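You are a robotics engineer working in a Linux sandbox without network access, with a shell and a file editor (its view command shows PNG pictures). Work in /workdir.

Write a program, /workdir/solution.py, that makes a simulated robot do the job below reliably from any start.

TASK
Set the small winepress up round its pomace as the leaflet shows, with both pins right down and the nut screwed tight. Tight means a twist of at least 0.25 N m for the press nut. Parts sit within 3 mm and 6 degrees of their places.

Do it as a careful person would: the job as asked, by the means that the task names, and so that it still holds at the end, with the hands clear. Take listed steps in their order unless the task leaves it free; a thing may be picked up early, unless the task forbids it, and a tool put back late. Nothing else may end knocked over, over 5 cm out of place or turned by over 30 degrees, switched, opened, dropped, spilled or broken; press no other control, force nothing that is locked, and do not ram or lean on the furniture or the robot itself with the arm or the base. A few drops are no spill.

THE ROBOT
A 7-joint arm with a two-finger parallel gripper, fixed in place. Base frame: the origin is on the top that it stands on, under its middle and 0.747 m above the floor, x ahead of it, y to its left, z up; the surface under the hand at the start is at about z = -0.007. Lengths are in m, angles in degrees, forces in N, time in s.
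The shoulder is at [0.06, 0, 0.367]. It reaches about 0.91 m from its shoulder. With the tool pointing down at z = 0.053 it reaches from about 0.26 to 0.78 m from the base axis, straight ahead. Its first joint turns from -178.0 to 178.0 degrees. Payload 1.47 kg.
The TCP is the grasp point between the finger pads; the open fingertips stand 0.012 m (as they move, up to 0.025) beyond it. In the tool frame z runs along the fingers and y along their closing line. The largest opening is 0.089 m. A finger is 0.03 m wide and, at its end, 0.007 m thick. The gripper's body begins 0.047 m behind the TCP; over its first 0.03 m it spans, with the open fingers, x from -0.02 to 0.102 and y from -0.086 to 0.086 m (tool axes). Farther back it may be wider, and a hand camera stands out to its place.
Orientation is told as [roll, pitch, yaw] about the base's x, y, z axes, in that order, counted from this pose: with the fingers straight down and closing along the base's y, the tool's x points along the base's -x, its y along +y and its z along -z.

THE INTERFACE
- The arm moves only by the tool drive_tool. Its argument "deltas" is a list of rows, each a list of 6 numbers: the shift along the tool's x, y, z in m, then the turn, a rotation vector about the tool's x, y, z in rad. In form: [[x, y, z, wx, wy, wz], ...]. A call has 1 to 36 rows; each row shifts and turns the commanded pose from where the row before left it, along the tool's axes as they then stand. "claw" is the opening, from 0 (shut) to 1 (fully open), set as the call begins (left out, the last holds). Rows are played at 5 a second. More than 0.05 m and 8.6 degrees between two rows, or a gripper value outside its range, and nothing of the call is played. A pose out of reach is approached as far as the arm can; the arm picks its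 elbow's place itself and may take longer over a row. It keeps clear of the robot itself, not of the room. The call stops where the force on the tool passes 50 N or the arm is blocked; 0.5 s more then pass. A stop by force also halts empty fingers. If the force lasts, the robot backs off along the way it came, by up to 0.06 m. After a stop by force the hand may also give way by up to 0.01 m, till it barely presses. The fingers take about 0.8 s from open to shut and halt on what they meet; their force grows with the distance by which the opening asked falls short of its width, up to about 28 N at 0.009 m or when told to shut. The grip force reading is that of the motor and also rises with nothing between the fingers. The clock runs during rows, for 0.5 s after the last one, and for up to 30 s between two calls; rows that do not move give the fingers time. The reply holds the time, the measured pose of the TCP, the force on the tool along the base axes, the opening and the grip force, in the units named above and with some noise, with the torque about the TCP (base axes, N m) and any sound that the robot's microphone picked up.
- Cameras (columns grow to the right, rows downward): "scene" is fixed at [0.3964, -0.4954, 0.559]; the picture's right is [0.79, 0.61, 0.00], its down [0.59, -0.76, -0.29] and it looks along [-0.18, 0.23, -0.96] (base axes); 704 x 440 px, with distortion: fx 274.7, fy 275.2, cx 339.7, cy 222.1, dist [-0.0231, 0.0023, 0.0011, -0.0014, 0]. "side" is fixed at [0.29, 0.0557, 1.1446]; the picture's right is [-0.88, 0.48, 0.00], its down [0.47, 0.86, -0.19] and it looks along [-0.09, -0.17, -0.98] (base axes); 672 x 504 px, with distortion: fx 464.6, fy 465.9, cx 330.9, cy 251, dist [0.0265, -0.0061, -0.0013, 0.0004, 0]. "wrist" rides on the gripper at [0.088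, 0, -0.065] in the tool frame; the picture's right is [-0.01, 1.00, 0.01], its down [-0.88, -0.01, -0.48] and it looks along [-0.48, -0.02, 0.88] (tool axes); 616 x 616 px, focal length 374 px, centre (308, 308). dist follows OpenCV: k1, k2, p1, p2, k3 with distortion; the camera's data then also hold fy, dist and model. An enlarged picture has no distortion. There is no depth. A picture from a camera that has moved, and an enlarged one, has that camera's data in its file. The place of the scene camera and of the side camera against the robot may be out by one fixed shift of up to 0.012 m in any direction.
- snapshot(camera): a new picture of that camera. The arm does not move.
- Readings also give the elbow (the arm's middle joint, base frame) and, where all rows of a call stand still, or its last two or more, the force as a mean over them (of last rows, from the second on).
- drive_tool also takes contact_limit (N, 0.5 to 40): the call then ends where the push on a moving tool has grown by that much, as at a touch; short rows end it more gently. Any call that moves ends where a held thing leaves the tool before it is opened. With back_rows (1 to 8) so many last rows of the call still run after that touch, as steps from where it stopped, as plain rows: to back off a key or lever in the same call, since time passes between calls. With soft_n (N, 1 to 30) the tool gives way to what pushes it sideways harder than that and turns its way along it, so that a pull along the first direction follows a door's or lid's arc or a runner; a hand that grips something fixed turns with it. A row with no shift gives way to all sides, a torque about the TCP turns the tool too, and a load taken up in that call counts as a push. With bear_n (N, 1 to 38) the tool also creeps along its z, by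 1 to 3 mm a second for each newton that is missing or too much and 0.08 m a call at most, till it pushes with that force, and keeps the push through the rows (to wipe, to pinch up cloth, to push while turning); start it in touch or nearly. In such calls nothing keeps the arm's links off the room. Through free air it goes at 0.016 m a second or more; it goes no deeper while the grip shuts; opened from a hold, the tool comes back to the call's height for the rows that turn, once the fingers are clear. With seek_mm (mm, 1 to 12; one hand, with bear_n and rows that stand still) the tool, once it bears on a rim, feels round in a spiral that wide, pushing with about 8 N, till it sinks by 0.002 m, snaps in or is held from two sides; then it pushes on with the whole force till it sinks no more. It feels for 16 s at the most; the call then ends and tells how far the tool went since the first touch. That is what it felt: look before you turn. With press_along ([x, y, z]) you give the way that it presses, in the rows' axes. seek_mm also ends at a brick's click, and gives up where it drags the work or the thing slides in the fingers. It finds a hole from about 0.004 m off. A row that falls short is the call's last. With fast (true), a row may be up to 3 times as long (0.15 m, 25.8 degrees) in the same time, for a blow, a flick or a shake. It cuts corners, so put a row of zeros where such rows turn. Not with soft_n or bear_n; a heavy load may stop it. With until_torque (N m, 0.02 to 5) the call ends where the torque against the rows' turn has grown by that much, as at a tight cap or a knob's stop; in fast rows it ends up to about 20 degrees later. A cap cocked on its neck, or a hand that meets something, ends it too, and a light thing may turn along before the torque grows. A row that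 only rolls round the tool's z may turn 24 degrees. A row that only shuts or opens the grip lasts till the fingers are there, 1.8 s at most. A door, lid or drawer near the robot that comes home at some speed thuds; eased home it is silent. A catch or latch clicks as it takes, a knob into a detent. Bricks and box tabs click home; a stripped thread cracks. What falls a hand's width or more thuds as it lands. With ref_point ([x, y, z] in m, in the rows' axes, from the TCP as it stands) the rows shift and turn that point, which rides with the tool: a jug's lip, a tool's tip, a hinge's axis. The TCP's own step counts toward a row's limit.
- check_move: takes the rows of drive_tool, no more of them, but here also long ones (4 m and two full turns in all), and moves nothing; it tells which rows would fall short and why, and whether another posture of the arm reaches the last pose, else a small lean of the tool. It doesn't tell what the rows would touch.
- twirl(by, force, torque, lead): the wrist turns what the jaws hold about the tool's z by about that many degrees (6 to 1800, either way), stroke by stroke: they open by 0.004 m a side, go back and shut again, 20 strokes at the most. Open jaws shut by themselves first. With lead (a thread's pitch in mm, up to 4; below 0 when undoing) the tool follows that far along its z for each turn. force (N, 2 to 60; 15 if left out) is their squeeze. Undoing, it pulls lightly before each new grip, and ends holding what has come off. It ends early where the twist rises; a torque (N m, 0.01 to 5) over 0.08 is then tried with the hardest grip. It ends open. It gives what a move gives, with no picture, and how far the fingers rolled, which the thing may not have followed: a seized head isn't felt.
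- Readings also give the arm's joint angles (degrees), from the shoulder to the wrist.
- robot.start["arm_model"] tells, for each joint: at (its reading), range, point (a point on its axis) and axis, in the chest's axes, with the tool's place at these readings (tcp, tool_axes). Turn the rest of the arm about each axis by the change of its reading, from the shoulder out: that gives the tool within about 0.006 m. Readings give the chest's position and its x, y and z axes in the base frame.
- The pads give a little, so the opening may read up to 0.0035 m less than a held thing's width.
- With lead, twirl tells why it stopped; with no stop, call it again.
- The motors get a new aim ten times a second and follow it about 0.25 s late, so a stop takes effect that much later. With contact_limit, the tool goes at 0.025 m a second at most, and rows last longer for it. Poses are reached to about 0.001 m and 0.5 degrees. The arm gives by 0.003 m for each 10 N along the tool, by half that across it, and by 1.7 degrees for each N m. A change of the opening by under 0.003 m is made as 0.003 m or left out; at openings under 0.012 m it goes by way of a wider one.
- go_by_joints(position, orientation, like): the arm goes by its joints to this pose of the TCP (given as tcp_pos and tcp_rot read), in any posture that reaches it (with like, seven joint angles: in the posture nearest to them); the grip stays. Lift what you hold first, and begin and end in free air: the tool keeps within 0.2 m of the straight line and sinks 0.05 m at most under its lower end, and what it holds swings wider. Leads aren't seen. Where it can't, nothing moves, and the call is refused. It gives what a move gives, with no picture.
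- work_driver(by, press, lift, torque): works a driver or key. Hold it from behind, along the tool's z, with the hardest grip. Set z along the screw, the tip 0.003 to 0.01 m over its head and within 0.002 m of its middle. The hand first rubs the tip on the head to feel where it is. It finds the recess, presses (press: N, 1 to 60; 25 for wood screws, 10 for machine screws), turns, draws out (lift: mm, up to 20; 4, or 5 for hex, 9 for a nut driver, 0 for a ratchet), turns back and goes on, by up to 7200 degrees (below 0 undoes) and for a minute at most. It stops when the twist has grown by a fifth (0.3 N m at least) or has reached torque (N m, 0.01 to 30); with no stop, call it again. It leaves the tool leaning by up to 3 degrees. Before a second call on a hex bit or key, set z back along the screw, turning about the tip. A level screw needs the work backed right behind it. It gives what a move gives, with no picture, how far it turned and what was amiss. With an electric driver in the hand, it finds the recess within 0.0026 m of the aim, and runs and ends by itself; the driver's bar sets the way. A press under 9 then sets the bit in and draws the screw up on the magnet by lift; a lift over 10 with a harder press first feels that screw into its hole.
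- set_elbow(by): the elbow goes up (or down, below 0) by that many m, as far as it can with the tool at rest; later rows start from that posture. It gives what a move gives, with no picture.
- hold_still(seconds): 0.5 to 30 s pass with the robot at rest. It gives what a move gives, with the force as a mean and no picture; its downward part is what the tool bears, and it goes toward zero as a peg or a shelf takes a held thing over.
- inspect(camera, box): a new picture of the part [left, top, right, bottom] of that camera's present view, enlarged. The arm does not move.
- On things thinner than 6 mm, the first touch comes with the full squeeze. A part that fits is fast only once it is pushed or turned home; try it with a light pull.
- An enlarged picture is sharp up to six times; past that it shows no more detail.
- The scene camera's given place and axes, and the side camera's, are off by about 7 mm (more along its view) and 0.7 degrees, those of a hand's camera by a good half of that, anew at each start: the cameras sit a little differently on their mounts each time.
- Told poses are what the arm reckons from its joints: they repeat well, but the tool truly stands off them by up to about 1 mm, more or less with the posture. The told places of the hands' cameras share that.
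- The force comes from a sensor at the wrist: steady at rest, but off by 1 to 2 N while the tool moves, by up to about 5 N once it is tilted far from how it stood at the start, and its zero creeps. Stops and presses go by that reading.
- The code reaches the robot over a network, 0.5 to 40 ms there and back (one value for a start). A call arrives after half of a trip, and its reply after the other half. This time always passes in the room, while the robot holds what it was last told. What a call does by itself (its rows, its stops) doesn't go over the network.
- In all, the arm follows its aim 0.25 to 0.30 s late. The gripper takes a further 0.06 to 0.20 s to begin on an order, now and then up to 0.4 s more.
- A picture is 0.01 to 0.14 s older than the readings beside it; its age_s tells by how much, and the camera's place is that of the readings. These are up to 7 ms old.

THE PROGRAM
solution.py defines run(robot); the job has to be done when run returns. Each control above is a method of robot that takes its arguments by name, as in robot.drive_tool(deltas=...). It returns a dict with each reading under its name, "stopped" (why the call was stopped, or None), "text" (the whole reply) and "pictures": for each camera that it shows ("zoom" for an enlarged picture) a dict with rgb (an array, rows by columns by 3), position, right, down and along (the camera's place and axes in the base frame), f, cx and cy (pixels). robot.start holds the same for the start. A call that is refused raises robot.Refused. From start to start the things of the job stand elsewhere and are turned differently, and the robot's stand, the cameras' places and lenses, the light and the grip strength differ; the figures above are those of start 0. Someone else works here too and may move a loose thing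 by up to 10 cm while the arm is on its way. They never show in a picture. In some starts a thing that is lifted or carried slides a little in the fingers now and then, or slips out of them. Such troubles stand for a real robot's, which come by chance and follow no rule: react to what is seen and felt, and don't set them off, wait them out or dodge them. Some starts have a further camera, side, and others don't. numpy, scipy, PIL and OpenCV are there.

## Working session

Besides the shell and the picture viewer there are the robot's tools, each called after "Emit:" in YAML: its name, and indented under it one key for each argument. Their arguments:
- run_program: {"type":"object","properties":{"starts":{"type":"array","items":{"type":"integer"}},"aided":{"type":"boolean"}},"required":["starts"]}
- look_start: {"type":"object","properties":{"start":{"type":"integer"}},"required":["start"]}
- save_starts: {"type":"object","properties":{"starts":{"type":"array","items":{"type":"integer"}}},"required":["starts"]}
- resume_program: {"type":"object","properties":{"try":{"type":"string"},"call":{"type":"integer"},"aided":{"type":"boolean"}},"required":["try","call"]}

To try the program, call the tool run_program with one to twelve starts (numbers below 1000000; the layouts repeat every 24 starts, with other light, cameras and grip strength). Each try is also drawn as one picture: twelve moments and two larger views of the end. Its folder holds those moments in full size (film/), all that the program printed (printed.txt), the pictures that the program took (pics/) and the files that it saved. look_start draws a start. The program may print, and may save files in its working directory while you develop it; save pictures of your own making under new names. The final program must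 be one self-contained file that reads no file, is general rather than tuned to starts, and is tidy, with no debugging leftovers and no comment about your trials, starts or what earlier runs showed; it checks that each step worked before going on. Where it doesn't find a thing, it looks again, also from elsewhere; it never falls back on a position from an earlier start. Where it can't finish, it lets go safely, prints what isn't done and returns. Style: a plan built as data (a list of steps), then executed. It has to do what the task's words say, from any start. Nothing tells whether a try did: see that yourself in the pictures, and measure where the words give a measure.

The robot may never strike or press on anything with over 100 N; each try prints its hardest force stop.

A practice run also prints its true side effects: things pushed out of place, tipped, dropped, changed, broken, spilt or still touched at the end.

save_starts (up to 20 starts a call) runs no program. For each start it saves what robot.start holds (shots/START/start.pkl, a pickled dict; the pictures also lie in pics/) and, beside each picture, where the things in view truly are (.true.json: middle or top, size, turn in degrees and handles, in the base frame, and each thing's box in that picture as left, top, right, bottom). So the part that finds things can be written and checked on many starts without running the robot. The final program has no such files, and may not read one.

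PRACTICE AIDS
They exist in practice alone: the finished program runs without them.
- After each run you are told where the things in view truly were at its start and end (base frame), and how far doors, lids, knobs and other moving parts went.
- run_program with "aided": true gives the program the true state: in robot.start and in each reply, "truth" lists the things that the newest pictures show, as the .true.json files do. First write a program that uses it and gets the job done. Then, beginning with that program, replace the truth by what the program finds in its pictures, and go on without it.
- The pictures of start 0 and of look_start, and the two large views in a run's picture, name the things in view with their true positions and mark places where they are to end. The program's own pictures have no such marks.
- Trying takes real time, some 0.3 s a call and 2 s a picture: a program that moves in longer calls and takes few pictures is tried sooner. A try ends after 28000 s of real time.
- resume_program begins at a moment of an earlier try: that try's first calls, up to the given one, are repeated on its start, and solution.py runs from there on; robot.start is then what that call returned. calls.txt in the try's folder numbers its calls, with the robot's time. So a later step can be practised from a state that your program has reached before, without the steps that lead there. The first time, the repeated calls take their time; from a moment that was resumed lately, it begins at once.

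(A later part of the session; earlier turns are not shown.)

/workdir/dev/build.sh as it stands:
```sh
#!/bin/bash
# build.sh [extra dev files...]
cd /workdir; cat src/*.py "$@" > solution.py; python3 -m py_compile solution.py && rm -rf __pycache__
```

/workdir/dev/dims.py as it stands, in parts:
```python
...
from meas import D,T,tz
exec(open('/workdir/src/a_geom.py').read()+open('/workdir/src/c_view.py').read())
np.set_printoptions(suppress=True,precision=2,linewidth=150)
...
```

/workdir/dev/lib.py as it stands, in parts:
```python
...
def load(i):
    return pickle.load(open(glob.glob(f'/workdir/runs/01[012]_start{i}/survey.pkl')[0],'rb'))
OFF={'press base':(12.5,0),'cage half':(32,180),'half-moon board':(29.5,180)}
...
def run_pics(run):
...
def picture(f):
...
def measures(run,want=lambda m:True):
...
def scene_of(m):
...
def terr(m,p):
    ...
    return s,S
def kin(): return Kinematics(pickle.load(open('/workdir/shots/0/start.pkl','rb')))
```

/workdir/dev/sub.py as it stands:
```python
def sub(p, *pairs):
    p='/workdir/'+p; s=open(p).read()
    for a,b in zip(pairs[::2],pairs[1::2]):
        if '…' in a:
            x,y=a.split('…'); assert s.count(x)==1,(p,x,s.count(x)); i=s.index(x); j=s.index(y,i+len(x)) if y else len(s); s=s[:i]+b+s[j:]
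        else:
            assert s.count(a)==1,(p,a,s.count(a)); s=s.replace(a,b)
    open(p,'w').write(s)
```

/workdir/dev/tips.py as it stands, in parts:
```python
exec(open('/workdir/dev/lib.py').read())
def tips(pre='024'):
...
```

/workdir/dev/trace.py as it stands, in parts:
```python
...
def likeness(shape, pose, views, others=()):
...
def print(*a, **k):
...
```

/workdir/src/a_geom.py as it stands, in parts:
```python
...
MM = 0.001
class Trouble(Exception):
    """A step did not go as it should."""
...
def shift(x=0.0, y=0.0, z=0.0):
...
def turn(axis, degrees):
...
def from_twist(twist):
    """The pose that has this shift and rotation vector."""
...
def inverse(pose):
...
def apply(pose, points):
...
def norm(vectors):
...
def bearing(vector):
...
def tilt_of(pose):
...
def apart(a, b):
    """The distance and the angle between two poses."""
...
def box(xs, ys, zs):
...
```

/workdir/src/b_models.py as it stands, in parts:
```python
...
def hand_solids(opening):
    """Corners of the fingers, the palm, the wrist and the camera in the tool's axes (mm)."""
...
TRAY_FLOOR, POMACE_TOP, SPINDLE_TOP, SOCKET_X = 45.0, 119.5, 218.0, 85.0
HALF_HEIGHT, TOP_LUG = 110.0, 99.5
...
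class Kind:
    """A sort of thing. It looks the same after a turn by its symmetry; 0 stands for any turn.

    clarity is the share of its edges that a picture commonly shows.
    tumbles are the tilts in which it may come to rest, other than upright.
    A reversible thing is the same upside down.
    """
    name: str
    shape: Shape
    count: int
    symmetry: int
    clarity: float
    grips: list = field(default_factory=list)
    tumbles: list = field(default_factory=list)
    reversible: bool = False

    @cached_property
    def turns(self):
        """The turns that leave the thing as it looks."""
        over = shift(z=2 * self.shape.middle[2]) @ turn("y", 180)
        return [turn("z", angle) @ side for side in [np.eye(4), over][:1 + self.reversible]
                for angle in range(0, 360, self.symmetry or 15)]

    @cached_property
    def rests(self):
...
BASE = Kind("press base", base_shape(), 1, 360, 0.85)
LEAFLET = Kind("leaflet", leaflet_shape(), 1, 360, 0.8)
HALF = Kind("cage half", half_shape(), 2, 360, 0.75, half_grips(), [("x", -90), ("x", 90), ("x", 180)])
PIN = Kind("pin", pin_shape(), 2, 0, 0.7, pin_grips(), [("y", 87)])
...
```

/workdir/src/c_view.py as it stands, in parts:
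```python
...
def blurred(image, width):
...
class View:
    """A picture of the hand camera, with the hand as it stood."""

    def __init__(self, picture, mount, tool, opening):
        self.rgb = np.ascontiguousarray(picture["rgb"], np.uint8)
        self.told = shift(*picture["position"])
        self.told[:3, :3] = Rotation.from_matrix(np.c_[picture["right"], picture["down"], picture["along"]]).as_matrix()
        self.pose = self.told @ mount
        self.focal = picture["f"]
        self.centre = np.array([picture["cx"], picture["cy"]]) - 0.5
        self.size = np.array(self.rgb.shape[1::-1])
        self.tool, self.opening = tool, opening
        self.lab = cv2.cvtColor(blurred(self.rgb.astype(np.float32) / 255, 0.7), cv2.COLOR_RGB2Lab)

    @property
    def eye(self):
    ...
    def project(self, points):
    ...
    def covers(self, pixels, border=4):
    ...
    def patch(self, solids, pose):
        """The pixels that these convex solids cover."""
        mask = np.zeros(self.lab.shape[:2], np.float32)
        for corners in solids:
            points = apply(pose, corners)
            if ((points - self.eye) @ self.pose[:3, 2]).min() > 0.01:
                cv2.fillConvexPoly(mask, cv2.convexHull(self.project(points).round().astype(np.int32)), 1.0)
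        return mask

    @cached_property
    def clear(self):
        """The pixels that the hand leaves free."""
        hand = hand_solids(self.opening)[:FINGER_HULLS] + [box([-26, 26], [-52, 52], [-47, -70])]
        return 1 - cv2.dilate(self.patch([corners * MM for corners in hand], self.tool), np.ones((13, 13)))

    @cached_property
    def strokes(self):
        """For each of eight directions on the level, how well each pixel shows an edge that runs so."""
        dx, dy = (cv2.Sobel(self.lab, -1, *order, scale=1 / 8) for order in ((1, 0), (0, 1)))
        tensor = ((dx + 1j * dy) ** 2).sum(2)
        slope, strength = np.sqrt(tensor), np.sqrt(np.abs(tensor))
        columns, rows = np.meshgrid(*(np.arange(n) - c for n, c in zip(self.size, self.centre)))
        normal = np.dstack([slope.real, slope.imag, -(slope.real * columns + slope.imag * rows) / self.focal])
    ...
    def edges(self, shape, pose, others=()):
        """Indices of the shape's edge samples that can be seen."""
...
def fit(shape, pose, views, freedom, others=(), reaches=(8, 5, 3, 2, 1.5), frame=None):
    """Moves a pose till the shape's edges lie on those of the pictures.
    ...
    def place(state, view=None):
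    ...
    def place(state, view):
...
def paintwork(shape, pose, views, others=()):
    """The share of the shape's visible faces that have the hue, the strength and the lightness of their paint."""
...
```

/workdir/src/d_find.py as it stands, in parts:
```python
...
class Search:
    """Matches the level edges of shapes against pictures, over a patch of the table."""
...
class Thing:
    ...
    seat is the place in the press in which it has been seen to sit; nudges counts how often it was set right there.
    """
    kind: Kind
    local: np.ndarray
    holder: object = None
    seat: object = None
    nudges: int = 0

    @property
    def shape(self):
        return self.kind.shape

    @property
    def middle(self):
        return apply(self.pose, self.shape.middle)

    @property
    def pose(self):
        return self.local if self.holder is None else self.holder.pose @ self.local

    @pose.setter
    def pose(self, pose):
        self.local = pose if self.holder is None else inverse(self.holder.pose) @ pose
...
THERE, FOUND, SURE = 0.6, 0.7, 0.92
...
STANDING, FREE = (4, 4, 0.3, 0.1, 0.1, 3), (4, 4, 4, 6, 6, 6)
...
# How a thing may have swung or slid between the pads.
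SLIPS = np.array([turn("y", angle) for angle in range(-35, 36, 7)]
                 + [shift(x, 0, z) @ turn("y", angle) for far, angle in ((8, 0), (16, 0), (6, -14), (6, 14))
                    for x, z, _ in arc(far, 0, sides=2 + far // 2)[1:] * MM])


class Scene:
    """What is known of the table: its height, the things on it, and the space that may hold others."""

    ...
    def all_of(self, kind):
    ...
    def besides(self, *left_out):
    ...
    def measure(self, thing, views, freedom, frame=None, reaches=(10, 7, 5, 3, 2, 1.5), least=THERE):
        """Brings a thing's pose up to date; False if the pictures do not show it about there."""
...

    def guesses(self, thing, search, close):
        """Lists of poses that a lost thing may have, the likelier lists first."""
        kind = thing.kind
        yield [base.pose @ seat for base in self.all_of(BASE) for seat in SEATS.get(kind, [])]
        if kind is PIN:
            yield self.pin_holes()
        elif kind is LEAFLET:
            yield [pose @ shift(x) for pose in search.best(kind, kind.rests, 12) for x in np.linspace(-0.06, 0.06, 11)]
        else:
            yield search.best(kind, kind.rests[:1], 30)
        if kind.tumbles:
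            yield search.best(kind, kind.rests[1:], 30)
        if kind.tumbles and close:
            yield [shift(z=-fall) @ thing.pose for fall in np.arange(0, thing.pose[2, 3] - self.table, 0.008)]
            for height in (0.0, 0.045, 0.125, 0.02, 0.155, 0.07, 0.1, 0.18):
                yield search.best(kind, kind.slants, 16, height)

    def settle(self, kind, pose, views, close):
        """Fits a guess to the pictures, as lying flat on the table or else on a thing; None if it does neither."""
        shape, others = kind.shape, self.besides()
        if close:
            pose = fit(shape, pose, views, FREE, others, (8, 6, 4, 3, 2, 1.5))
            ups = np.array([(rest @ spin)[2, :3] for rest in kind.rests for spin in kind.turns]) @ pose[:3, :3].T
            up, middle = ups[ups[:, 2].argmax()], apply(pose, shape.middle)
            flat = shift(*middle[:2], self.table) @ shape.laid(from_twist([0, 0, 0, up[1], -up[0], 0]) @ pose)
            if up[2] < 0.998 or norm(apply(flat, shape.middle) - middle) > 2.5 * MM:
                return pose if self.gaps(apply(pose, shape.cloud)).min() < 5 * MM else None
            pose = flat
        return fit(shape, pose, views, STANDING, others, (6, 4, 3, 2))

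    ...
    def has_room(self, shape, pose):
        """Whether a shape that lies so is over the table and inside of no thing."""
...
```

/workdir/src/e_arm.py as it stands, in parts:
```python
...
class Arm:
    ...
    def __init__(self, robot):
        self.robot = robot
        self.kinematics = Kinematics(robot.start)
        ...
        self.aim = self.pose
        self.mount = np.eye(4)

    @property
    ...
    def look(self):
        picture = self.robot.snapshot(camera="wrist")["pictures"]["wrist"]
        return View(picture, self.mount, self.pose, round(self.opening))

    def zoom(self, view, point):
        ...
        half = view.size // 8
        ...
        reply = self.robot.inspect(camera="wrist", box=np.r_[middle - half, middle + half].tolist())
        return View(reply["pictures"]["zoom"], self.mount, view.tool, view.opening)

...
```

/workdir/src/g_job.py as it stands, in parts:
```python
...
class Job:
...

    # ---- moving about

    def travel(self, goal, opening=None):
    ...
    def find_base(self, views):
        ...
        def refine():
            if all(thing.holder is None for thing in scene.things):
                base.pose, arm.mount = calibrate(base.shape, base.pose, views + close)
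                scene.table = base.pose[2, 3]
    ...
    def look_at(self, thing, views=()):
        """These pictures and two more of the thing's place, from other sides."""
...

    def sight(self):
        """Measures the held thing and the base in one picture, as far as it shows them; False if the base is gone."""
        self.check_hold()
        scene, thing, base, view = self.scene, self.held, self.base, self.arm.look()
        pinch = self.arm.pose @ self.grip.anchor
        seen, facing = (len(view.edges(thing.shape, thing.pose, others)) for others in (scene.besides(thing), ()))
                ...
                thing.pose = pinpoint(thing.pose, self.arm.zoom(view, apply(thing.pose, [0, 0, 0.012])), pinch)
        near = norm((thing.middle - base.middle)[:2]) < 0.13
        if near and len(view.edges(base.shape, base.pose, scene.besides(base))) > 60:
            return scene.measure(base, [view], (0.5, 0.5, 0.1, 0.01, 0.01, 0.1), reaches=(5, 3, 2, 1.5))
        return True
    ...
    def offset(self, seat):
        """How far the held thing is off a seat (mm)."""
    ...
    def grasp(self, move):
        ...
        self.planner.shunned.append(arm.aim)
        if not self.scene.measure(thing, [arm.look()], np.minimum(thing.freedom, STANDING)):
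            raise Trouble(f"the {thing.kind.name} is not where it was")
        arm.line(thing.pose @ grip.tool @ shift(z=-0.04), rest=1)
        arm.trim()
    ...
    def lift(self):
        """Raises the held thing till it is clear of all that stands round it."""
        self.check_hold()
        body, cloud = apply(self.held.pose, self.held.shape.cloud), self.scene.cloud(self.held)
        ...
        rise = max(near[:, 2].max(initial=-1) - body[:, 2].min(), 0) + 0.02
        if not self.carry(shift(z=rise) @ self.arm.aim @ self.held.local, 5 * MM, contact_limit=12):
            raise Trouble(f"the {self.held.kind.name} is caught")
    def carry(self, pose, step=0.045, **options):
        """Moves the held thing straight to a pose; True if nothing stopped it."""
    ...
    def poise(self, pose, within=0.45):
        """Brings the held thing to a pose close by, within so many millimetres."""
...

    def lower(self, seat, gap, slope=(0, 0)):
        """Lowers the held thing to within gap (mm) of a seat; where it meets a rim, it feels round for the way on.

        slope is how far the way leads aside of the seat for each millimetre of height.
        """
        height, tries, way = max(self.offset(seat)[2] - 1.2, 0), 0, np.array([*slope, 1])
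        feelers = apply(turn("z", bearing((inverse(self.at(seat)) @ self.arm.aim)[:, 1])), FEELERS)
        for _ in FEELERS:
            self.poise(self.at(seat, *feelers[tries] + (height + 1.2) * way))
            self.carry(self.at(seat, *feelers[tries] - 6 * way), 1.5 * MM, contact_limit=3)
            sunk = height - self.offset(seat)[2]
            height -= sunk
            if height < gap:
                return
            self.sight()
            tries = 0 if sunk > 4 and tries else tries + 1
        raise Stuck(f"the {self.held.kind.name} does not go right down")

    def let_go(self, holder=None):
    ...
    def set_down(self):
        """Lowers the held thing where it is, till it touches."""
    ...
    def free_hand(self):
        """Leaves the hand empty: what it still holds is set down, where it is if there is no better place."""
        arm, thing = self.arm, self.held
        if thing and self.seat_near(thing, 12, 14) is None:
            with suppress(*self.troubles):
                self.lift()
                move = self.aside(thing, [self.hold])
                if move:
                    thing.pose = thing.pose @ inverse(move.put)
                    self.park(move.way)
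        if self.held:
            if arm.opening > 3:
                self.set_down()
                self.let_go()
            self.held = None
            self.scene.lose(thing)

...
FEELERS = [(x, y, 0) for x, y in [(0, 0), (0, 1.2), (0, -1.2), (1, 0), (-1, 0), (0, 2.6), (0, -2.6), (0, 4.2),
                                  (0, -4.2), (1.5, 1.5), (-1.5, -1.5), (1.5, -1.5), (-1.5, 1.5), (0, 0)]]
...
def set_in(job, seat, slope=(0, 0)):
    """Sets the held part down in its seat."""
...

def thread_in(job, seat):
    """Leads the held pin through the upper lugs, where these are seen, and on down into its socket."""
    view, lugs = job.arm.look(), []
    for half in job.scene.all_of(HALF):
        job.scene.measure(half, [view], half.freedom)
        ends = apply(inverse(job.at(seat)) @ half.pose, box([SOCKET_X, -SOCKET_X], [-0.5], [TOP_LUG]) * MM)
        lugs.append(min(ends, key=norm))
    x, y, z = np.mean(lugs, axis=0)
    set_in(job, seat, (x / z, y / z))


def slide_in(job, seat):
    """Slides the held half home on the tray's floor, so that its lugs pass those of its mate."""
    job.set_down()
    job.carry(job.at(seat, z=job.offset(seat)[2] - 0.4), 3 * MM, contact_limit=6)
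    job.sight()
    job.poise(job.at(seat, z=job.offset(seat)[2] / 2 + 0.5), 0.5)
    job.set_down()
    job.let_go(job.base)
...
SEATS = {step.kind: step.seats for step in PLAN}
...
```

```bash
cd /workdir && cp -r src /tmp/src_027 && head -20 src/a_geom.py && python3 - <<'E'
exec(open('/workdir/dev/sub.py').read())
sub('src/c_view.py',
'''    """A picture of the hand camera, with the hand as it stood."""

    def __init__(self, picture, mount, tool, opening):''',
'''    """A picture of the hand camera, with the hand as it stood; the gains take out the camera's colour cast."""

    def __init__(self, picture, mount, tool, opening, gains=1.0):''',
'''        self.lab = cv2.cvtColor(blurred(self.rgb.astype(np.float32) / 255, 0.7), cv2.COLOR_RGB2Lab)
''',
'''        balanced = np.minimum(self.rgb / 255 * gains, 1).astype(np.float32)
        self.lab = cv2.cvtColor(blurred(balanced, 0.7), cv2.COLOR_RGB2Lab)
''',
'''    @cached_property
    def clear(self):''',
'''    def balance(self):
        """The gains that give the fingers their own warm grey."""
        solids = hand_solids(self.opening)
        fingers = self.patch([corners * MM for corners in solids[:2] + solids[5:7]], self.tool)
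        colour = self.rgb[cv2.erode(fingers, np.ones((15, 15))) > 0].mean(0)
        return np.clip([1.08, 0.99, 0.94] / colour * colour.mean(), 0.7, 1.4)

    @cached_property
    def clear(self):''')
sub('src/e_arm.py',
'''        self.mount = np.eye(4)
''','''        self.mount, self.gains = np.eye(4), 1.0
        self.gains = self.look().balance()
''',
'round(self.opening))\n','round(self.opening), self.gains)\n',
'view.tool, view.opening)','view.tool, view.opening, self.gains)')
sub('src/b_models.py',
'''    A reversible thing is the same upside down.
''','''    A reversible thing is the same upside down; one made of staves looks much the same when turned by a stave's angle.
''',
'''    reversible: bool = False
''','''    reversible: bool = False
    stave: int = 0
''',
'''    @cached_property
    def rests(self):''','''    @cached_property
    def aliases(self):
        return [turn("z", count * self.stave) for count in (1, -1, 2, -2) if self.stave]

    @cached_property
    def rests(self):''',
'("x", 90), ("x", 180)])','("x", 90), ("x", 180)], stave=20)')
sub('src/d_find.py',
'range(-35, 36, 7)','range(-70, 71, 7)',
'''sides=2 + far // 2)[1:] * MM])
''','''sides=2 + far // 2)[1:] * MM])
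# The middle of the upper lugs over a pin's seat, and how a pin hangs in them if it has passed outside the lower ones.
LUGS = shift(z=0.089)
ASTRAY = [LUGS @ turn("z", angle) @ turn("y", -11.5) @ inverse(LUGS) for angle in range(-100, 101, 25)]
''',
'''    def guesses(self, thing, search, close):''','''    def in_press(self, kind):
        """The poses that a part may have once it has been put into the press."""
        seats = [base.pose @ seat for base in self.all_of(BASE) for seat in SEATS.get(kind, [])]
        return seats + [seat @ miss for seat in seats for miss in ASTRAY if kind is PIN]

    def guesses(self, thing, search, close):''',
'''        yield [base.pose @ seat for base in self.all_of(BASE) for seat in SEATS.get(kind, [])]
''','''        yield self.in_press(kind)
''',
'''            ups = np.array([(rest @ spin)[2, :3] for rest in kind.rests for spin in kind.turns]) @ pose[:3, :3].T
''','''            ups = [(rest @ spin)[2, :3] for rest in kind.rests for spin in kind.turns + kind.aliases] @ pose[:3, :3].T
''',
'''    def find(self, thing, search, close):…        if most > FOUND or not close:''',
'''    def judge(self, kind, pose, views, close):
        """How well the pictures bear a guess out once it is fitted to them, and that fit."""
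        shape, others = kind.shape, self.besides()
        views = [view for view in views if view.covers(view.project(apply(pose, shape.coarse))).mean() > 0.4]
        if len(views) > close and paintwork(shape, pose, views, others) >= 0.3:
            pose = self.settle(kind, pose, views, close)
            if pose is not None and self.has_room(shape, pose):
                return likeness(shape, pose, views, others) / kind.clarity, pose
        return 0.0, None

    def find(self, thing, search, close):
        """Looks for a lost thing in pictures from afar, or in close ones, which show it at any slant too."""
        best, most = thing.pose, 0.0

        def consider(guess):
            nonlocal best, most
            merit, pose = self.judge(thing.kind, guess, search.views, close)
            if merit > most:
                best, most = pose, merit

        for guesses in self.guesses(thing, search, close):
            for guess in guesses:
                if most <= 1:
                    consider(guess)
            if most > (SURE if close else FOUND):
                break
        for alias in thing.kind.aliases:
            consider(best @ alias)
''')
sub('src/g_job.py',
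'''    def sight(self):''','''    def base_stays(self, view, thing):
        """Whether a picture of a thing leaves the base where it was; with the thing over it, the base is measured."""
        base, others = self.base, self.scene.besides(self.base)
        seen = len(view.edges(base.shape, base.pose, others))
        if seen > 60 and norm((thing.middle - base.middle)[:2]) < 0.13:
            return self.scene.measure(base, [view], (0.5, 0.5, 0.1, 0.01, 0.01, 0.1), reaches=(5, 3, 2, 1.5))
        return seen < 100 or likeness(base.shape, base.pose, [view], others) > 0.1

    def sight(self):''',
'''        scene, thing, base, view = self.scene, self.held, self.base, self.arm.look()
''','''        scene, thing, view = self.scene, self.held, self.arm.look()
''',
'''        near = norm((thing.middle - base.middle)[:2]) < 0.13
…
    def at(''','''        return self.base_stays(view, thing)
''',
'''        if not self.scene.measure(thing, [arm.look()], np.minimum(thing.freedom, STANDING)):
            raise Trouble(f"the {thing.kind.name} is not where it was")
''','''        view = arm.look()
        if not self.scene.measure(thing, [view], np.minimum(thing.freedom, STANDING)):
            raise Trouble(f"the {thing.kind.name} is not where it was")
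        if self.bare and not self.base_stays(view, thing):
            raise Trouble("the press base is not where it was")
''',
'''            if all(thing.holder is None for thing in scene.things):
''','''            if self.bare:
''',
'''    # ---- moving about
''','''    @property
    def bare(self):
        """Whether the base bears no part yet."""
        return all(thing.holder is not self.base for thing in self.scene.things)

    # ---- moving about
''',
'''        """Raises the held thing till it is clear of all that stands round it."""
''','''        """Raises the held thing till it is clear of all that stands round it; a standing pin is drawn endwise."""
''',
'''        if not self.carry(shift(z=rise) @ self.arm.aim''','''        way = self.held.pose[:3, 2] if self.held.kind is PIN and 8 < tilt_of(self.held.pose) < 20 else np.eye(3)[2]
        if not self.carry(shift(*rise * way) @ self.arm.aim''',
'''    def lower(self, seat, gap, slope=(0, 0)):…            sunk = height''',
'''    def lower(self, seat, gap, slope=(0, 0)):
        """Lowers the held thing to within gap (mm) of a seat; where it meets a rim, it feels round for the way on.

        slope is how far the way leads aside of the seat for each millimetre of height.
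        A pin that is through the upper lugs feels round by swinging in them, and not so far as to leave the lower ones.
        """
        height, tries, way = max(self.offset(seat)[2] - 1.2, 0), 0, np.array([*slope, 1])
        feelers = apply(turn("z", bearing((inverse(self.at(seat)) @ self.arm.aim)[:, 1])), FEELERS) * MM
        lugs = LUGS[2, 3] if self.held.kind is PIN and height * MM > LUGS[2, 3] else 0
        for _ in FEELERS:
            (x, y, _), lever = feelers[tries], lugs - height * MM
            if lever > 0.03 and np.hypot(x, y) > 3 * MM:
                break
            feeler = LUGS @ from_twist([0, 0, 0, y / lever, -x / lever, 0]) @ inverse(LUGS) if lever > 0.03 else shift(x, y)
            self.poise(self.at(seat @ feeler, *(height + 1.2) * way))
            self.carry(self.at(seat @ feeler, *-6 * way), 1.5 * MM, contact_limit=3)
''',
'''            self.lift()
            self.sight()
''','''            self.lift()
            if not self.sight() and self.bare:
                self.set_down()
                self.let_go()
                raise Trouble("the press base is not where it was")
''',
'''def thread_in(job, seat):…def slide_in''','''def thread_in(job, seat):
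    """Leads the held pin through the upper lugs, where these are seen, and on down; then looks where its point went."""
    scene, pin, view, lugs = job.scene, job.held, job.arm.look(), []
    for half in scene.all_of(HALF):
        scene.measure(half, [view], half.freedom)
        ends = apply(inverse(job.at(seat)) @ half.pose, box([SOCKET_X, -SOCKET_X], [-0.5], [TOP_LUG]) * MM)
        lugs.append(min(ends, key=norm))
    x, y, z = np.mean(lugs, axis=0)
    set_in(job, seat, (x / z, y / z))
    views, others = job.look_at(pin), scene.besides(pin)
    poses = [fit(pin.shape, pose, views, (1, 1, 0.5, 1, 1, 0.1), others, (5, 3, 2, 1.5), pose @ LUGS)
             for pose in scene.in_press(PIN) if apart(pose, pin.pose)[0] < 0.04]
    likeliest = max(poses, key=lambda pose: likeness(pin.shape, pose, views, others) - tilt_of(pose) / 200)
    if tilt_of(likeliest) > 6:
        pin.pose = likeliest


''')
sub('src/g_job.py',
'''        lugs = LUGS[2, 3] if self.held.kind is PIN…            self.poise(self.at(seat @ feeler''',
'''        over_lugs = self.held.kind is PIN and height * MM > LUGS[2, 3]
        for _ in FEELERS:
            x, y, _ = feelers[tries]
            feeler, lever = shift(x, y), LUGS[2, 3] - height * MM
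            if over_lugs and lever > 0.03:
                if np.hypot(x, y) > 3 * MM:
                    break
                feeler = LUGS @ from_twist([0, 0, 0, y / lever, -x / lever, 0]) @ inverse(LUGS)
''')
E
awk 'length>120' src/*.py; dev/build.sh dev/trace.py; grep -n "FIND\|!!" runs/027_start75/log.txt | head -12 | cut -c1-170
```

```text
"""Sets the small winepress up round its pomace: cage halves, pins, boards, blocks, plate and nut.

Every part has a model made of convex solids. The hand camera finds a part by laying the model's
edges over its pictures; the same models keep the hand clear of things. Poses are 4 x 4 matrices
in the robot's base frame, lengths are in metres (shapes in millimetres), angles in degrees.
"""
import itertools
from collections import Counter
from contextlib import suppress
from dataclasses import dataclass, field, replace
from functools import cached_property, lru_cache

import cv2
import numpy as np
from scipy.ndimage import binary_dilation, distance_transform_edt
from scipy.sparse import csr_matrix
from scipy.sparse.csgraph import dijkstra
from scipy.spatial import ConvexHull, cKDTree
from scipy.spatial.transform import Rotation

80:!! advance: the cage half is not in the fingers as it was
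111:!! recover: the press base is not where it was
149:  FIND121 cage half close=True ok=True 0.72 at[128.7 195.1 71.6 -164.7 15.1 -55.3] err[2.1 -11.7 -1.2] yaw-0.1 tilt 90.0/90 cpu 17
282:!! advance: the cage half does not go into its place
378:!! advance: the cage half does not go into its place
519:!! advance: the cage half does not go into its place
668:!! advance: the cage half does not go into its place
814:!! advance: the cage half does not go into its place
960:!! advance: the cage half does not go into its place
1062:  FIND735 cage half close=True ok=True 0.81 at[-385.1 116.6 -0.6 171.1 -0.0 0.1] err[-1.0 0.1 0.7] yaw-0.3 tilt 0.1/0 cpu 1
```

```bash
cd /workdir && python3 - <<'E'
exec(open('/workdir/dev/sub.py').read())
sub('src/g_job.py','a standing pin is drawn','a leaning pin is drawn','8 < tilt_of(self.held.pose)','5 < tilt_of(self.held.pose)',
'''        """Leaves the hand empty: what it still holds is set down, where it is if there is no better place."""
''','''        """Sets down what the hand still holds, where it is if there is no better place; it has to be found anew."""
''',
'''        if self.held:
            if arm.opening > 3:
                self.set_down()
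                self.let_go()
            self.held = None
''','''        if self.held and arm.opening > 3:
            self.set_down()
            self.let_go()
        if thing:
            self.held = None
''')
sub('src/d_find.py','''        yield self.in_press(kind)
''','''        yield [thing.pose, *self.in_press(kind)]
''')
E
cat > /tmp/c.py <<'E'
exec(open('/workdir/dev/lib.py').read())
for d in sys.argv[1:]:
  for d in sorted(glob.glob('/workdir/runs/'+d)):
    run=os.path.basename(d)
    for m in measures(run,lambda m:m.get('find')):
        s,t=scene_of(m); c=t.middle[:2]; t0=time.time()
        st=pickle.load(open('/workdir/shots/0/start.pkl','rb')); p0=picture(f'/workdir/runs/{run}/pics/000_wrist.png'); v=m['V'][0]
        v0=View(p0,np.eye(4),np.eye(4),89); v0.tool=v0.told@inverse(v.told)@v.tool; g=v0.balance(); P=run_pics(run)
        V=[View(picture(P[n]),m['mount'],tt,o,g) for n,tt,o in m['views']]
        s.find(t,Search(V,c-.27,c+.27,s.table,.0025),True)
        print(run[9:],m['n'],m['kind'],'was',int(m['ok']),f"{norm(terr(m,m['after'])):.0f}",'now',int(t in s.things),f"{norm(terr(m,t.pose)):.0f} {likeness(t.shape,t.pose,V,s.besides(t)):.2f} {time.time()-t0:.0f}s",t.pose[2,:3] if m['kind']=='cage half' else '',flush=True)
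        if run.endswith('72') and m['kind']=='block': break
E
OMP_NUM_THREADS=1 timeout 570 python3 /tmp/c.py 027_start75 027_start72 '026_*'
```

```text
75 121 cage half was 1 12 now 1 1 0.92 19s [ 0.2  -0.98 -0.  ]
75 735 cage half was 1 1 now 1 1 0.81 2s [ 0. -0.  1.]
72 100 cage half was 1 1 now 1 1 0.69 11s [0. 0. 1.]
72 217 pin block was 1 2 now 1 2 0.81 2s 
72 347 block was 0 910 now 0 910 0.02 13s 
63 157 pin was 1 1 now 1 1 0.78 2s 
63 404 block was 1 1 now 1 1 0.98 1s 
64 182 pin was 1 1 now 1 1 0.80 0s 
64 306 board was 1 1 now 1 1 0.82 1s 
66 285 board was 1 1 now 1 1 0.78 2s 
68 342 block was 1 1 now 1 1 0.97 0s 
73 61 cage half was 1 1 now 1 1 0.89 6s [-0. -1.  0.]
73 374 block was 1 1 now 1 1 0.97 1s 
73 445 block was 1 1 now 1 1 0.95 2s 
73 510 block was 1 0 now 1 0 0.98 1s 
```

```bash
cd /workdir && python3 - <<'E'
exec(open('/workdir/dev/sub.py').read())
sub('src/d_find.py','''            ups = [(rest @ spin)[2, :3] for rest in kind.rests for spin in kind.turns + kind.aliases] @ pose[:3, :3].T
''','''            rolls = [turn("z", angle) for angle in range(-45, 46)] if kind.stave else kind.turns
            ups = np.array([(rest @ roll)[2, :3] for rest in kind.rests for roll in rolls]) @ pose[:3, :3].T
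''')
E
awk 'length>120' src/*.py; dev/build.sh dev/trace.py
```

```text
(no output)
```

Emit:
run_program:
  starts: [72,75,81,83,84,85,86,87]
  aided: true

```text
start 72: the program ran to its end; ended at 988 s after 592 calls; force stops 0; side effects: none; picture: runs/028_start72/film.png
truly, at the start (base frame, m): press base middle [0.287, -0.289, 0.102], turned -113.0 degrees; cage half middle [0.396, -0.005, 0.048], turned -97.0 degrees; cage half middle [0.296, -0.518, 0.048], turned 80.0 degrees; locking pin middle [0.208, -0.658, 0.058], turned -140.0 degrees; locking pin middle [0.241, -0.696, 0.058], turned -141.0 degrees; half-moon board middle [0.278, -0.067, 0.016], turned -95.0 degrees; press block middle [0.509, 0.072, 0.01], turned 16.0 degrees; half-moon board middle [0.26, 0.059, 0.016], turned 158.0 degrees; press block middle [0.301, 0.266, 0.01], turned 32.0 degrees; pressure plate middle [-0.004, -0.359, 0.007], turned 171.0 degrees; press nut middle [0.056, -0.479, 0.008], turned -6.0 degrees; apple juice bottle middle [0.68, 0.144, 0.148], turned -51.0 degrees
truly, at the end (base frame, m): press base middle [0.287, -0.289, 0.102], turned -113.0 degrees; cage half middle [0.305, -0.295, 0.093], turned 67.0 degrees; cage half middle [0.247, -0.27, 0.093], turned -113.0 degrees; locking pin middle [0.243, -0.361, 0.1], turned -31.0 degrees; locking pin middle [0.31, -0.204, 0.1], turned 136.0 degrees; half-moon board middle [0.249, -0.273, 0.136], turned -113.0 degrees; press block middle [0.264, -0.31, 0.146], turned -114.0 degrees; half-moon board middle [0.302, -0.296, 0.136], turned 66.0 degrees; press block middle [0.287, -0.258, 0.146], turned 67.0 degrees; pressure plate middle [0.275, -0.284, 0.177], turned 164.0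 degrees; press nut middle [0.276, -0.284, 0.206], turned 15.0 degrees; leaflet middle [0.519, -0.356, 0.126], turned -95.0 degrees
The press is set up and its nut is tight.

start 75: the program ran to its end; ended at 955 s after 561 calls; force stops 0; side effects: none; picture: runs/028_start75/film.png
truly, at the start (base frame, m): press base middle [0.323, -0.071, 0.101], turned -100.0 degrees; cage half middle [0.448, 0.159, 0.047], turned -110.0 degrees; cage half middle [0.353, -0.277, 0.047], turned -154.0 degrees; locking pin middle [0.398, -0.442, 0.056], turned -104.0 degrees; locking pin middle [0.444, -0.432, 0.056], turned -97.0 degrees; half-moon board middle [0.293, 0.187, 0.014], turned -138.0 degrees; press block middle [0.503, 0.448, 0.009], turned -86.0 degrees; half-moon board middle [0.168, -0.414, 0.014], turned -171.0 degrees; press block middle [0.334, 0.311, 0.009], turned 170.0 degrees; pressure plate middle [0.081, -0.214, 0.006], turned 61.0 degrees; press nut middle [0.123, 0.268, 0.007], turned 97.0 degrees
truly, at the end (base frame, m): press base middle [0.324, -0.071, 0.101], turned -100.0 degrees; cage half middle [0.28, -0.063, 0.092], turned -100.0 degrees; cage half middle [0.342, -0.073, 0.092], turned 80.0 degrees; locking pin middle [0.297, -0.152, 0.099], turned -23.0 degrees; locking pin middle [0.326, 0.016, 0.099], turned -56.0 degrees; half-moon board middle [0.341, -0.074, 0.134], turned 79.0 degrees; press block middle [0.317, -0.041, 0.145], turned -101.0 degrees; half-moon board middle [0.283, -0.065, 0.134], turned -100.0 degrees; press block middle [0.307, -0.098, 0.145], turned 80.0 degrees; pressure plate middle [0.311, -0.069, 0.176], turned 144.0 degrees; press nut middle [0.311, -0.069, 0.205], turned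 -33.0 degrees; leaflet middle [0.662, -0.093, 0.124], turned -81.0 degrees
The press is set up and its nut is tight.

start 81: the program ran to its end; ended at 1201 s after 738 calls; force stops 0; side effects: none; picture: runs/028_start81/film.png
truly, at the start (base frame, m): press base middle [0.29, -0.355, 0.101], turned -92.0 degrees; cage half middle [0.355, -0.131, 0.047], turned -75.0 degrees; cage half middle [0.425, -0.592, 0.047], turned 84.0 degrees; locking pin middle [0.331, -0.779, 0.057], turned -83.0 degrees; locking pin middle [0.383, -0.779, 0.057], turned -142.0 degrees; half-moon board middle [0.227, -0.155, 0.015], turned -84.0 degrees; press block middle [0.313, 0.082, 0.009], turned -165.0 degrees; half-moon board middle [0.204, 0.013, 0.015], turned -40.0 degrees; press block middle [0.524, 0.124, 0.009], turned -11.0 degrees; pressure plate middle [0.198, -0.524, 0.006], turned -104.0 degrees; press nut middle [0.163, -0.697, 0.007], turned 135.0 degrees; apple juice bottle middle [0.727, 0.106, 0.147], turned -56.0 degrees
truly, at the end (base frame, m): press base middle [0.291, -0.357, 0.101], turned -92.0 degrees; cage half middle [0.31, -0.359, 0.092], turned 87.0 degrees; cage half middle [0.247, -0.356, 0.092], turned -92.0 degrees; locking pin middle [0.275, -0.442, 0.099], turned 46.0 degrees; locking pin middle [0.282, -0.272, 0.099], turned 147.0 degrees; half-moon board middle [0.307, -0.357, 0.135], turned 88.0 degrees; press block middle [0.28, -0.328, 0.145], turned -92.0 degrees; half-moon board middle [0.249, -0.356, 0.135], turned -92.0 degrees; press block middle [0.278, -0.386, 0.145], turned -92.0 degrees; pressure plate middle [0.278, -0.357, 0.176], turned 159.0 degrees; press nut middle [0.278, -0.356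, 0.205], turned -115.0 degrees; leaflet middle [0.605, -0.409, 0.125], turned -86.0 degrees
The press is set up and its nut is tight.

start 83: the program ran to its end; ended at 840 s after 474 calls; force stops 0; side effects: none; picture: runs/028_start83/film.png
truly, at the start (base frame, m): press base middle [0.349, -0.293, 0.099], turned -87.0 degrees; cage half middle [0.496, 0.052, 0.045], turned 26.0 degrees; cage half middle [0.399, -0.552, 0.045], turned -154.0 degrees; locking pin middle [0.336, -0.723, 0.055], turned -74.0 degrees; locking pin middle [0.387, -0.711, 0.055], turned -108.0 degrees; half-moon board middle [0.339, -0.029, 0.013], turned -65.0 degrees; press block middle [0.453, 0.174, 0.007], turned -42.0 degrees; half-moon board middle [0.226, -0.5, 0.013], turned -102.0 degrees; press block middle [0.269, 0.132, 0.007], turned 39.0 degrees; pressure plate middle [0.098, -0.474, 0.004], turned -112.0 degrees; press nut middle [0.118, -0.212, 0.005], turned -106.0 degrees; pin block middle [0.361, -0.717, 0.01], turned 14.0 degrees; leaflet middle [0.636, -0.266, 0.123], turned -84.0 degrees
truly, at the end (base frame, m): press base middle [0.349, -0.293, 0.099], turned -87.0 degrees; cage half middle [0.305, -0.295, 0.09], turned -87.0 degrees; cage half middle [0.368, -0.292, 0.09], turned 93.0 degrees; locking pin middle [0.341, -0.379, 0.098], turned 48.0 degrees; locking pin middle [0.332, -0.21, 0.098], turned -134.0 degrees; half-moon board middle [0.364, -0.292, 0.133], turned 93.0 degrees; press block middle [0.335, -0.266, 0.143], turned 92.0 degrees; half-moon board middle [0.306, -0.295, 0.133], turned -87.0 degrees; press block middle [0.338, -0.323, 0.143], turned -88.0 degrees; pressure plate middle [0.337, -0.293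, 0.174], turned 25.0 degrees; press nut middle [0.336, -0.293, 0.203], turned -110.0 degrees; leaflet middle [0.636, -0.266, 0.123], turned -84.0 degrees
The press is set up and its nut is tight.

start 84: the program ran to its end; ended at 1103 s after 659 calls; force stops 0; side effects: none; picture: runs/028_start84/film.png
truly, at the start (base frame, m): press base middle [0.336, -0.359, 0.104], turned -84.0 degrees; cage half middle [0.448, 0.01, 0.05], turned -80.0 degrees; cage half middle [0.393, -0.566, 0.05], turned -100.0 degrees; locking pin middle [0.415, -0.723, 0.06], turned -88.0 degrees; locking pin middle [0.467, -0.721, 0.06], turned -39.0 degrees; half-moon board middle [0.214, -0.137, 0.018], turned 156.0 degrees; press block middle [0.366, -0.128, 0.012], turned -92.0 degrees; half-moon board middle [0.183, -0.691, 0.018], turned 150.0 degrees; press block middle [0.295, 0.074, 0.012], turned -5.0 degrees; pressure plate middle [0.096, -0.534, 0.009], turned -112.0 degrees; press nut middle [0.238, 0.019, 0.01], turned 89.0 degrees
truly, at the end (base frame, m): press base middle [0.336, -0.359, 0.104], turned -84.0 degrees; cage half middle [0.356, -0.358, 0.095], turned 96.0 degrees; cage half middle [0.294, -0.364, 0.095], turned -84.0 degrees; locking pin middle [0.334, -0.445, 0.103], turned 31.0 degrees; locking pin middle [0.316, -0.277, 0.103], turned -54.0 degrees; half-moon board middle [0.295, -0.363, 0.138], turned -84.0 degrees; press block middle [0.321, -0.333, 0.148], turned 94.0 degrees; half-moon board middle [0.353, -0.358, 0.138], turned 96.0 degrees; press block middle [0.327, -0.389, 0.148], turned 96.0 degrees; pressure plate middle [0.324, -0.361, 0.179], turned 168.0 degrees; press nut middle [0.324, -0.361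, 0.208], turned -106.0 degrees; leaflet middle [0.6, -0.361, 0.128], turned -85.0 degrees
The press is set up and its nut is tight.

start 85: the program ran to its end; ended at 1414 s after 904 calls; force stops 0; side effects: none; picture: runs/028_start85/film.png
truly, at the start (base frame, m): press base middle [0.254, -0.118, 0.104], turned -95.0 degrees; cage half middle [0.416, 0.147, 0.05], turned -92.0 degrees; cage half middle [0.388, -0.374, 0.05], turned 87.0 degrees; locking pin middle [0.253, -0.53, 0.06], turned -69.0 degrees; locking pin middle [0.299, -0.51, 0.06], turned -73.0 degrees; half-moon board middle [-0.01, -0.501, 0.018], turned -82.0 degrees; press block middle [0.194, 0.225, 0.012], turned -172.0 degrees; half-moon board middle [0.446, 0.371, 0.018], turned 79.0 degrees; press block middle [0.217, 0.33, 0.012], turned 178.0 degrees; pressure plate middle [0.165, -0.287, 0.009], turned -77.0 degrees; press nut middle [0.221, 0.105, 0.01], turned -23.0 degrees; leaflet middle [0.632, -0.177, 0.128], turned -83.0 degrees
truly, at the end (base frame, m): press base middle [0.254, -0.118, 0.104], turned -95.0 degrees; cage half middle [0.21, -0.113, 0.095], turned -94.0 degrees; cage half middle [0.273, -0.118, 0.095], turned 85.0 degrees; locking pin middle [0.249, -0.031, 0.102], turned 26.0 degrees; locking pin middle [0.234, -0.2, 0.102], turned -19.0 degrees; half-moon board middle [0.213, -0.114, 0.138], turned -94.0 degrees; press block middle [0.24, -0.146, 0.148], turned 84.0 degrees; half-moon board middle [0.272, -0.12, 0.138], turned 85.0 degrees; press block middle [0.244, -0.09, 0.148], turned 85.0 degrees; pressure plate middle [0.242, -0.117, 0.179], turned 82.0 degrees; press nut middle [0.242, -0.117, 0.208], turned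 -31.0 degrees
The press is set up and its nut is tight.

start 86: the program ran to its end; ended at 945 s after 557 calls; force stops 0; side effects: none; picture: runs/028_start86/film.png
truly, at the start (base frame, m): press base middle [0.316, -0.363, 0.099], turned -93.0 degrees; cage half middle [0.401, -0.043, 0.045], turned 164.0 degrees; cage half middle [0.411, -0.577, 0.045], turned 103.0 degrees; locking pin middle [0.326, -0.796, 0.055], turned -61.0 degrees; locking pin middle [0.372, -0.771, 0.055], turned -22.0 degrees; half-moon board middle [0.09, -0.231, 0.013], turned -52.0 degrees; press block middle [0.511, 0.06, 0.007], turned -43.0 degrees; half-moon board middle [0.308, 0.189, 0.013], turned 120.0 degrees; press block middle [0.326, 0.058, 0.007], turned -82.0 degrees; pressure plate middle [0.237, -0.606, 0.004], turned 92.0 degrees; press nut middle [0.075, -0.626, 0.005], turned -90.0 degrees
truly, at the end (base frame, m): press base middle [0.316, -0.363, 0.099], turned -93.0 degrees; cage half middle [0.335, -0.364, 0.09], turned 87.0 degrees; cage half middle [0.272, -0.362, 0.09], turned -92.0 degrees; locking pin middle [0.307, -0.277, 0.098], turned -85.0 degrees; locking pin middle [0.3, -0.447, 0.098], turned 109.0 degrees; half-moon board middle [0.274, -0.361, 0.133], turned -93.0 degrees; press block middle [0.302, -0.392, 0.143], turned 87.0 degrees; half-moon board middle [0.334, -0.365, 0.133], turned 87.0 degrees; press block middle [0.304, -0.334, 0.143], turned -93.0 degrees; pressure plate middle [0.303, -0.363, 0.174], turned 123.0 degrees; press nut middle [0.303, -0.363, 0.203], turned -119.0 degrees; leaflet middle [0.614, -0.353, 0.123], turned -95.0 degrees
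The press is set up and its nut is tight.

start 87: the program ran to its end; ended at 1021 s after 597 calls; force stops 0; side effects: none; picture: runs/028_start87/film.png
truly, at the start (base frame, m): press base middle [0.295, -0.074, 0.102], turned -76.0 degrees; cage half middle [0.351, 0.192, 0.048], turned -89.0 degrees; cage half middle [0.335, -0.312, 0.048], turned 92.0 degrees; locking pin middle [0.39, -0.513, 0.058], turned -73.0 degrees; locking pin middle [0.438, -0.499, 0.058], turned -71.0 degrees; half-moon board middle [0.262, 0.116, 0.016], turned -91.0 degrees; press block middle [0.272, 0.413, 0.01], turned -8.0 degrees; half-moon board middle [0.111, -0.433, 0.016], turned -159.0 degrees; press block middle [0.487, 0.335, 0.01], turned -164.0 degrees; pressure plate middle [0.223, -0.259, 0.007], turned -36.0 degrees; press nut middle [0.142, 0.258, 0.008], turned 79.0 degrees; leaflet middle [0.554, -0.145, 0.126], turned -98.0 degrees
truly, at the end (base frame, m): press base middle [0.295, -0.074, 0.102], turned -76.0 degrees; cage half middle [0.315, -0.072, 0.093], turned 103.0 degrees; cage half middle [0.253, -0.086, 0.093], turned -76.0 degrees; locking pin middle [0.304, -0.161, 0.101], turned 121.0 degrees; locking pin middle [0.264, 0.004, 0.101], turned -30.0 degrees; half-moon board middle [0.255, -0.084, 0.136], turned -76.0 degrees; press block middle [0.278, -0.051, 0.146], turned -77.0 degrees; half-moon board middle [0.312, -0.07, 0.136], turned 103.0 degrees; press block middle [0.29, -0.105, 0.146], turned 103.0 degrees; pressure plate middle [0.283, -0.077, 0.177], turned 54.0 degrees; press nut middle [0.283, -0.077, 0.206], turned -39.0 degrees; leaflet middle [0.554, -0.145, 0.126], turned -98.0 degrees
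The press is set up and its nut is tight.
```

```bash
cd /workdir && dev/sum.sh 028 80 24
```

```text
== 028_start72
survey@2; SLID138 pin 1mm 5deg 0.90 e[-0.1 -0.3 -0.1]; !! pin has slid too far in the fingers; aside ['pin', '']@149; park@149; seek ['pin']@162; FIND174 pin True 0.81; SLID199 pin 0mm 5deg 0.84 e[-0.1 0.9 -0.9]; V nut 0.7/0.2 n10@592; cpu 117 END 1.6 1.9 1.5 2.3 1.3 1.2 0.6 0.7 0.5 0.5; 
== 028_start75
survey@2; SLID60 cage half 4mm 4deg 0.92 e[-0.2 0.0 1.5]; SLID318 block 3mm 0deg 0.96 e[-0.3 1.7 1.1]; V block 2.6/1.1 NO n7@370; V nut 0.4/0.2 n10@561; cpu 112 END 0.3 1.8 0.5 1.2 0.3 1.3 0.5 1.6 0.7 0.7; 
== 028_start81
survey@2; !! pin does not go into its place; aside ['pin', '']@353; park@353; seek ['pin']@369; FIND382 pin True 0.77; SLID572 block 1mm 3deg 0.93 e[-0.5 0.4 0.4]; #596 the held thing left the tool; !! fingers do not hold the plate; FIND605 plate True 0.74; V nut 0.4/0.4 n10@738; cpu 125 END 1.4 0.7 0.7 0.7 1.5 1.1 0.8 1.5 0.7 0.8; 
== 028_start83
survey@2; SLID163 pin 3mm 1deg 0.67 e[-0.6 0.5 -1.1]; SLID328 block 1mm 3deg 0.95 e[-0.2 1.0 -0.0]; V nut 0.4/0.3 n10@474; cpu 91 END 0.5 0.5 1.1 1.6 2.2 1.5 0.3 1.4 0.8 0.8; 
== 028_start84
survey@2; PIC77x2 pin block FAIL 0.37; FIND81 pin block True 0.66; SLID175 pin 3mm 1deg 0.91 e[-0.0 -0.0 0.9]; SLID221 board 1mm 4deg 0.89 e[0.9 -0.3 0.4]; #250 the held thing left the tool; !! fingers do not hold the board; FIND267 board True 0.83; #329 the held thing left the tool; !! fingers do not hold the block; seek ['block']@344; FIND356 block True 0.93; #373 the held thing left the tool; !! fingers do not hold the block; seek ['block']@383; FIND402 block True 0.75; park@460; SLID567 nut 1mm 4deg 0.72 e[0.5 1.0 0.8]; SLID572 nut 0mm 4deg 0.73 e[-0.2 0.5 0.8]; V nut 0.4/0.4 n10@659; cpu 147 END 1.2 2.3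 1.8 2.1 1.3 1.3 0.6 1.0 0.8 0.8; 
== 028_start85
survey@2; SLID54 cage half FAIL 0mm 0deg 0.17 e[2.7 22.1 18.7]; !! cage half is not in the fingers as it was; aside ['cage half', '']@56; park@56; SLID65 cage half 22mm 8deg 0.55 e[-3.9 -1.7 0.5]; seek ['cage half']@78; FIND87 cage half True 0.78; SLID220 pin 0mm 3deg 0.90 e[0.3 0.5 -0.8]; #222 the held thing left the tool; !! fingers do not hold the pin; FIND239 pin True 0.84; aside ['pin', '']@240; #254 the held thing left the tool; !! fingers do not hold the pin; seek ['pin']@263; FIND271 pin True 0.75; aside ['pin', '']@272; SLID282 pin 2mm 7deg 0.82 e[-0.7 0.2 -5.0]; SLID288 pin 1mm 8deg 0.85 e[1.8 -4.9 -1.1]; SLID293 pin 2mm 9deg 0.92 e[2.8 -8.7 -1.3]; !! pin has slid too far in the fingers; aside ['pin', '']@296; park@296; 
== 028_start86
survey@2; SLID54 cage half 4mm 4deg 0.91 e[0.7 -0.2 0.2]; #171 the held thing left the tool; !! fingers do not hold the pin; seek ['pin']@177; FIND188 pin True 0.79; SLID200 pin 1mm 5deg 0.87 e[-0.9 -0.2 0.2]; SLID205 pin 0mm 3deg 0.87 e[0.6 0.7 -0.5]; SLID209 pin 2mm 6deg 0.89 e[-2.2 -5.4 1.3]; SLID255 board 0mm 4deg 0.92 e[-0.4 -1.1 0.3]; !! fingers met something; PIC331x2 block FAIL 0.02; FIND336 block True 0.97; V nut 0.3/0.5 n10@557; cpu 103 END 0.5 1.4 1.5 1.4 1.0 1.8 1.7 1.1 0.8 0.8; 
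== 028_start87
survey@2; V half 2.1/0.4 NO n0@80; park@378; V nut 0.3/0.4 n10@597; cpu 118 END 2.9 1.7 1.9 2.4 1.3 1.1 2.2 0.9 0.1 0.1; 
```

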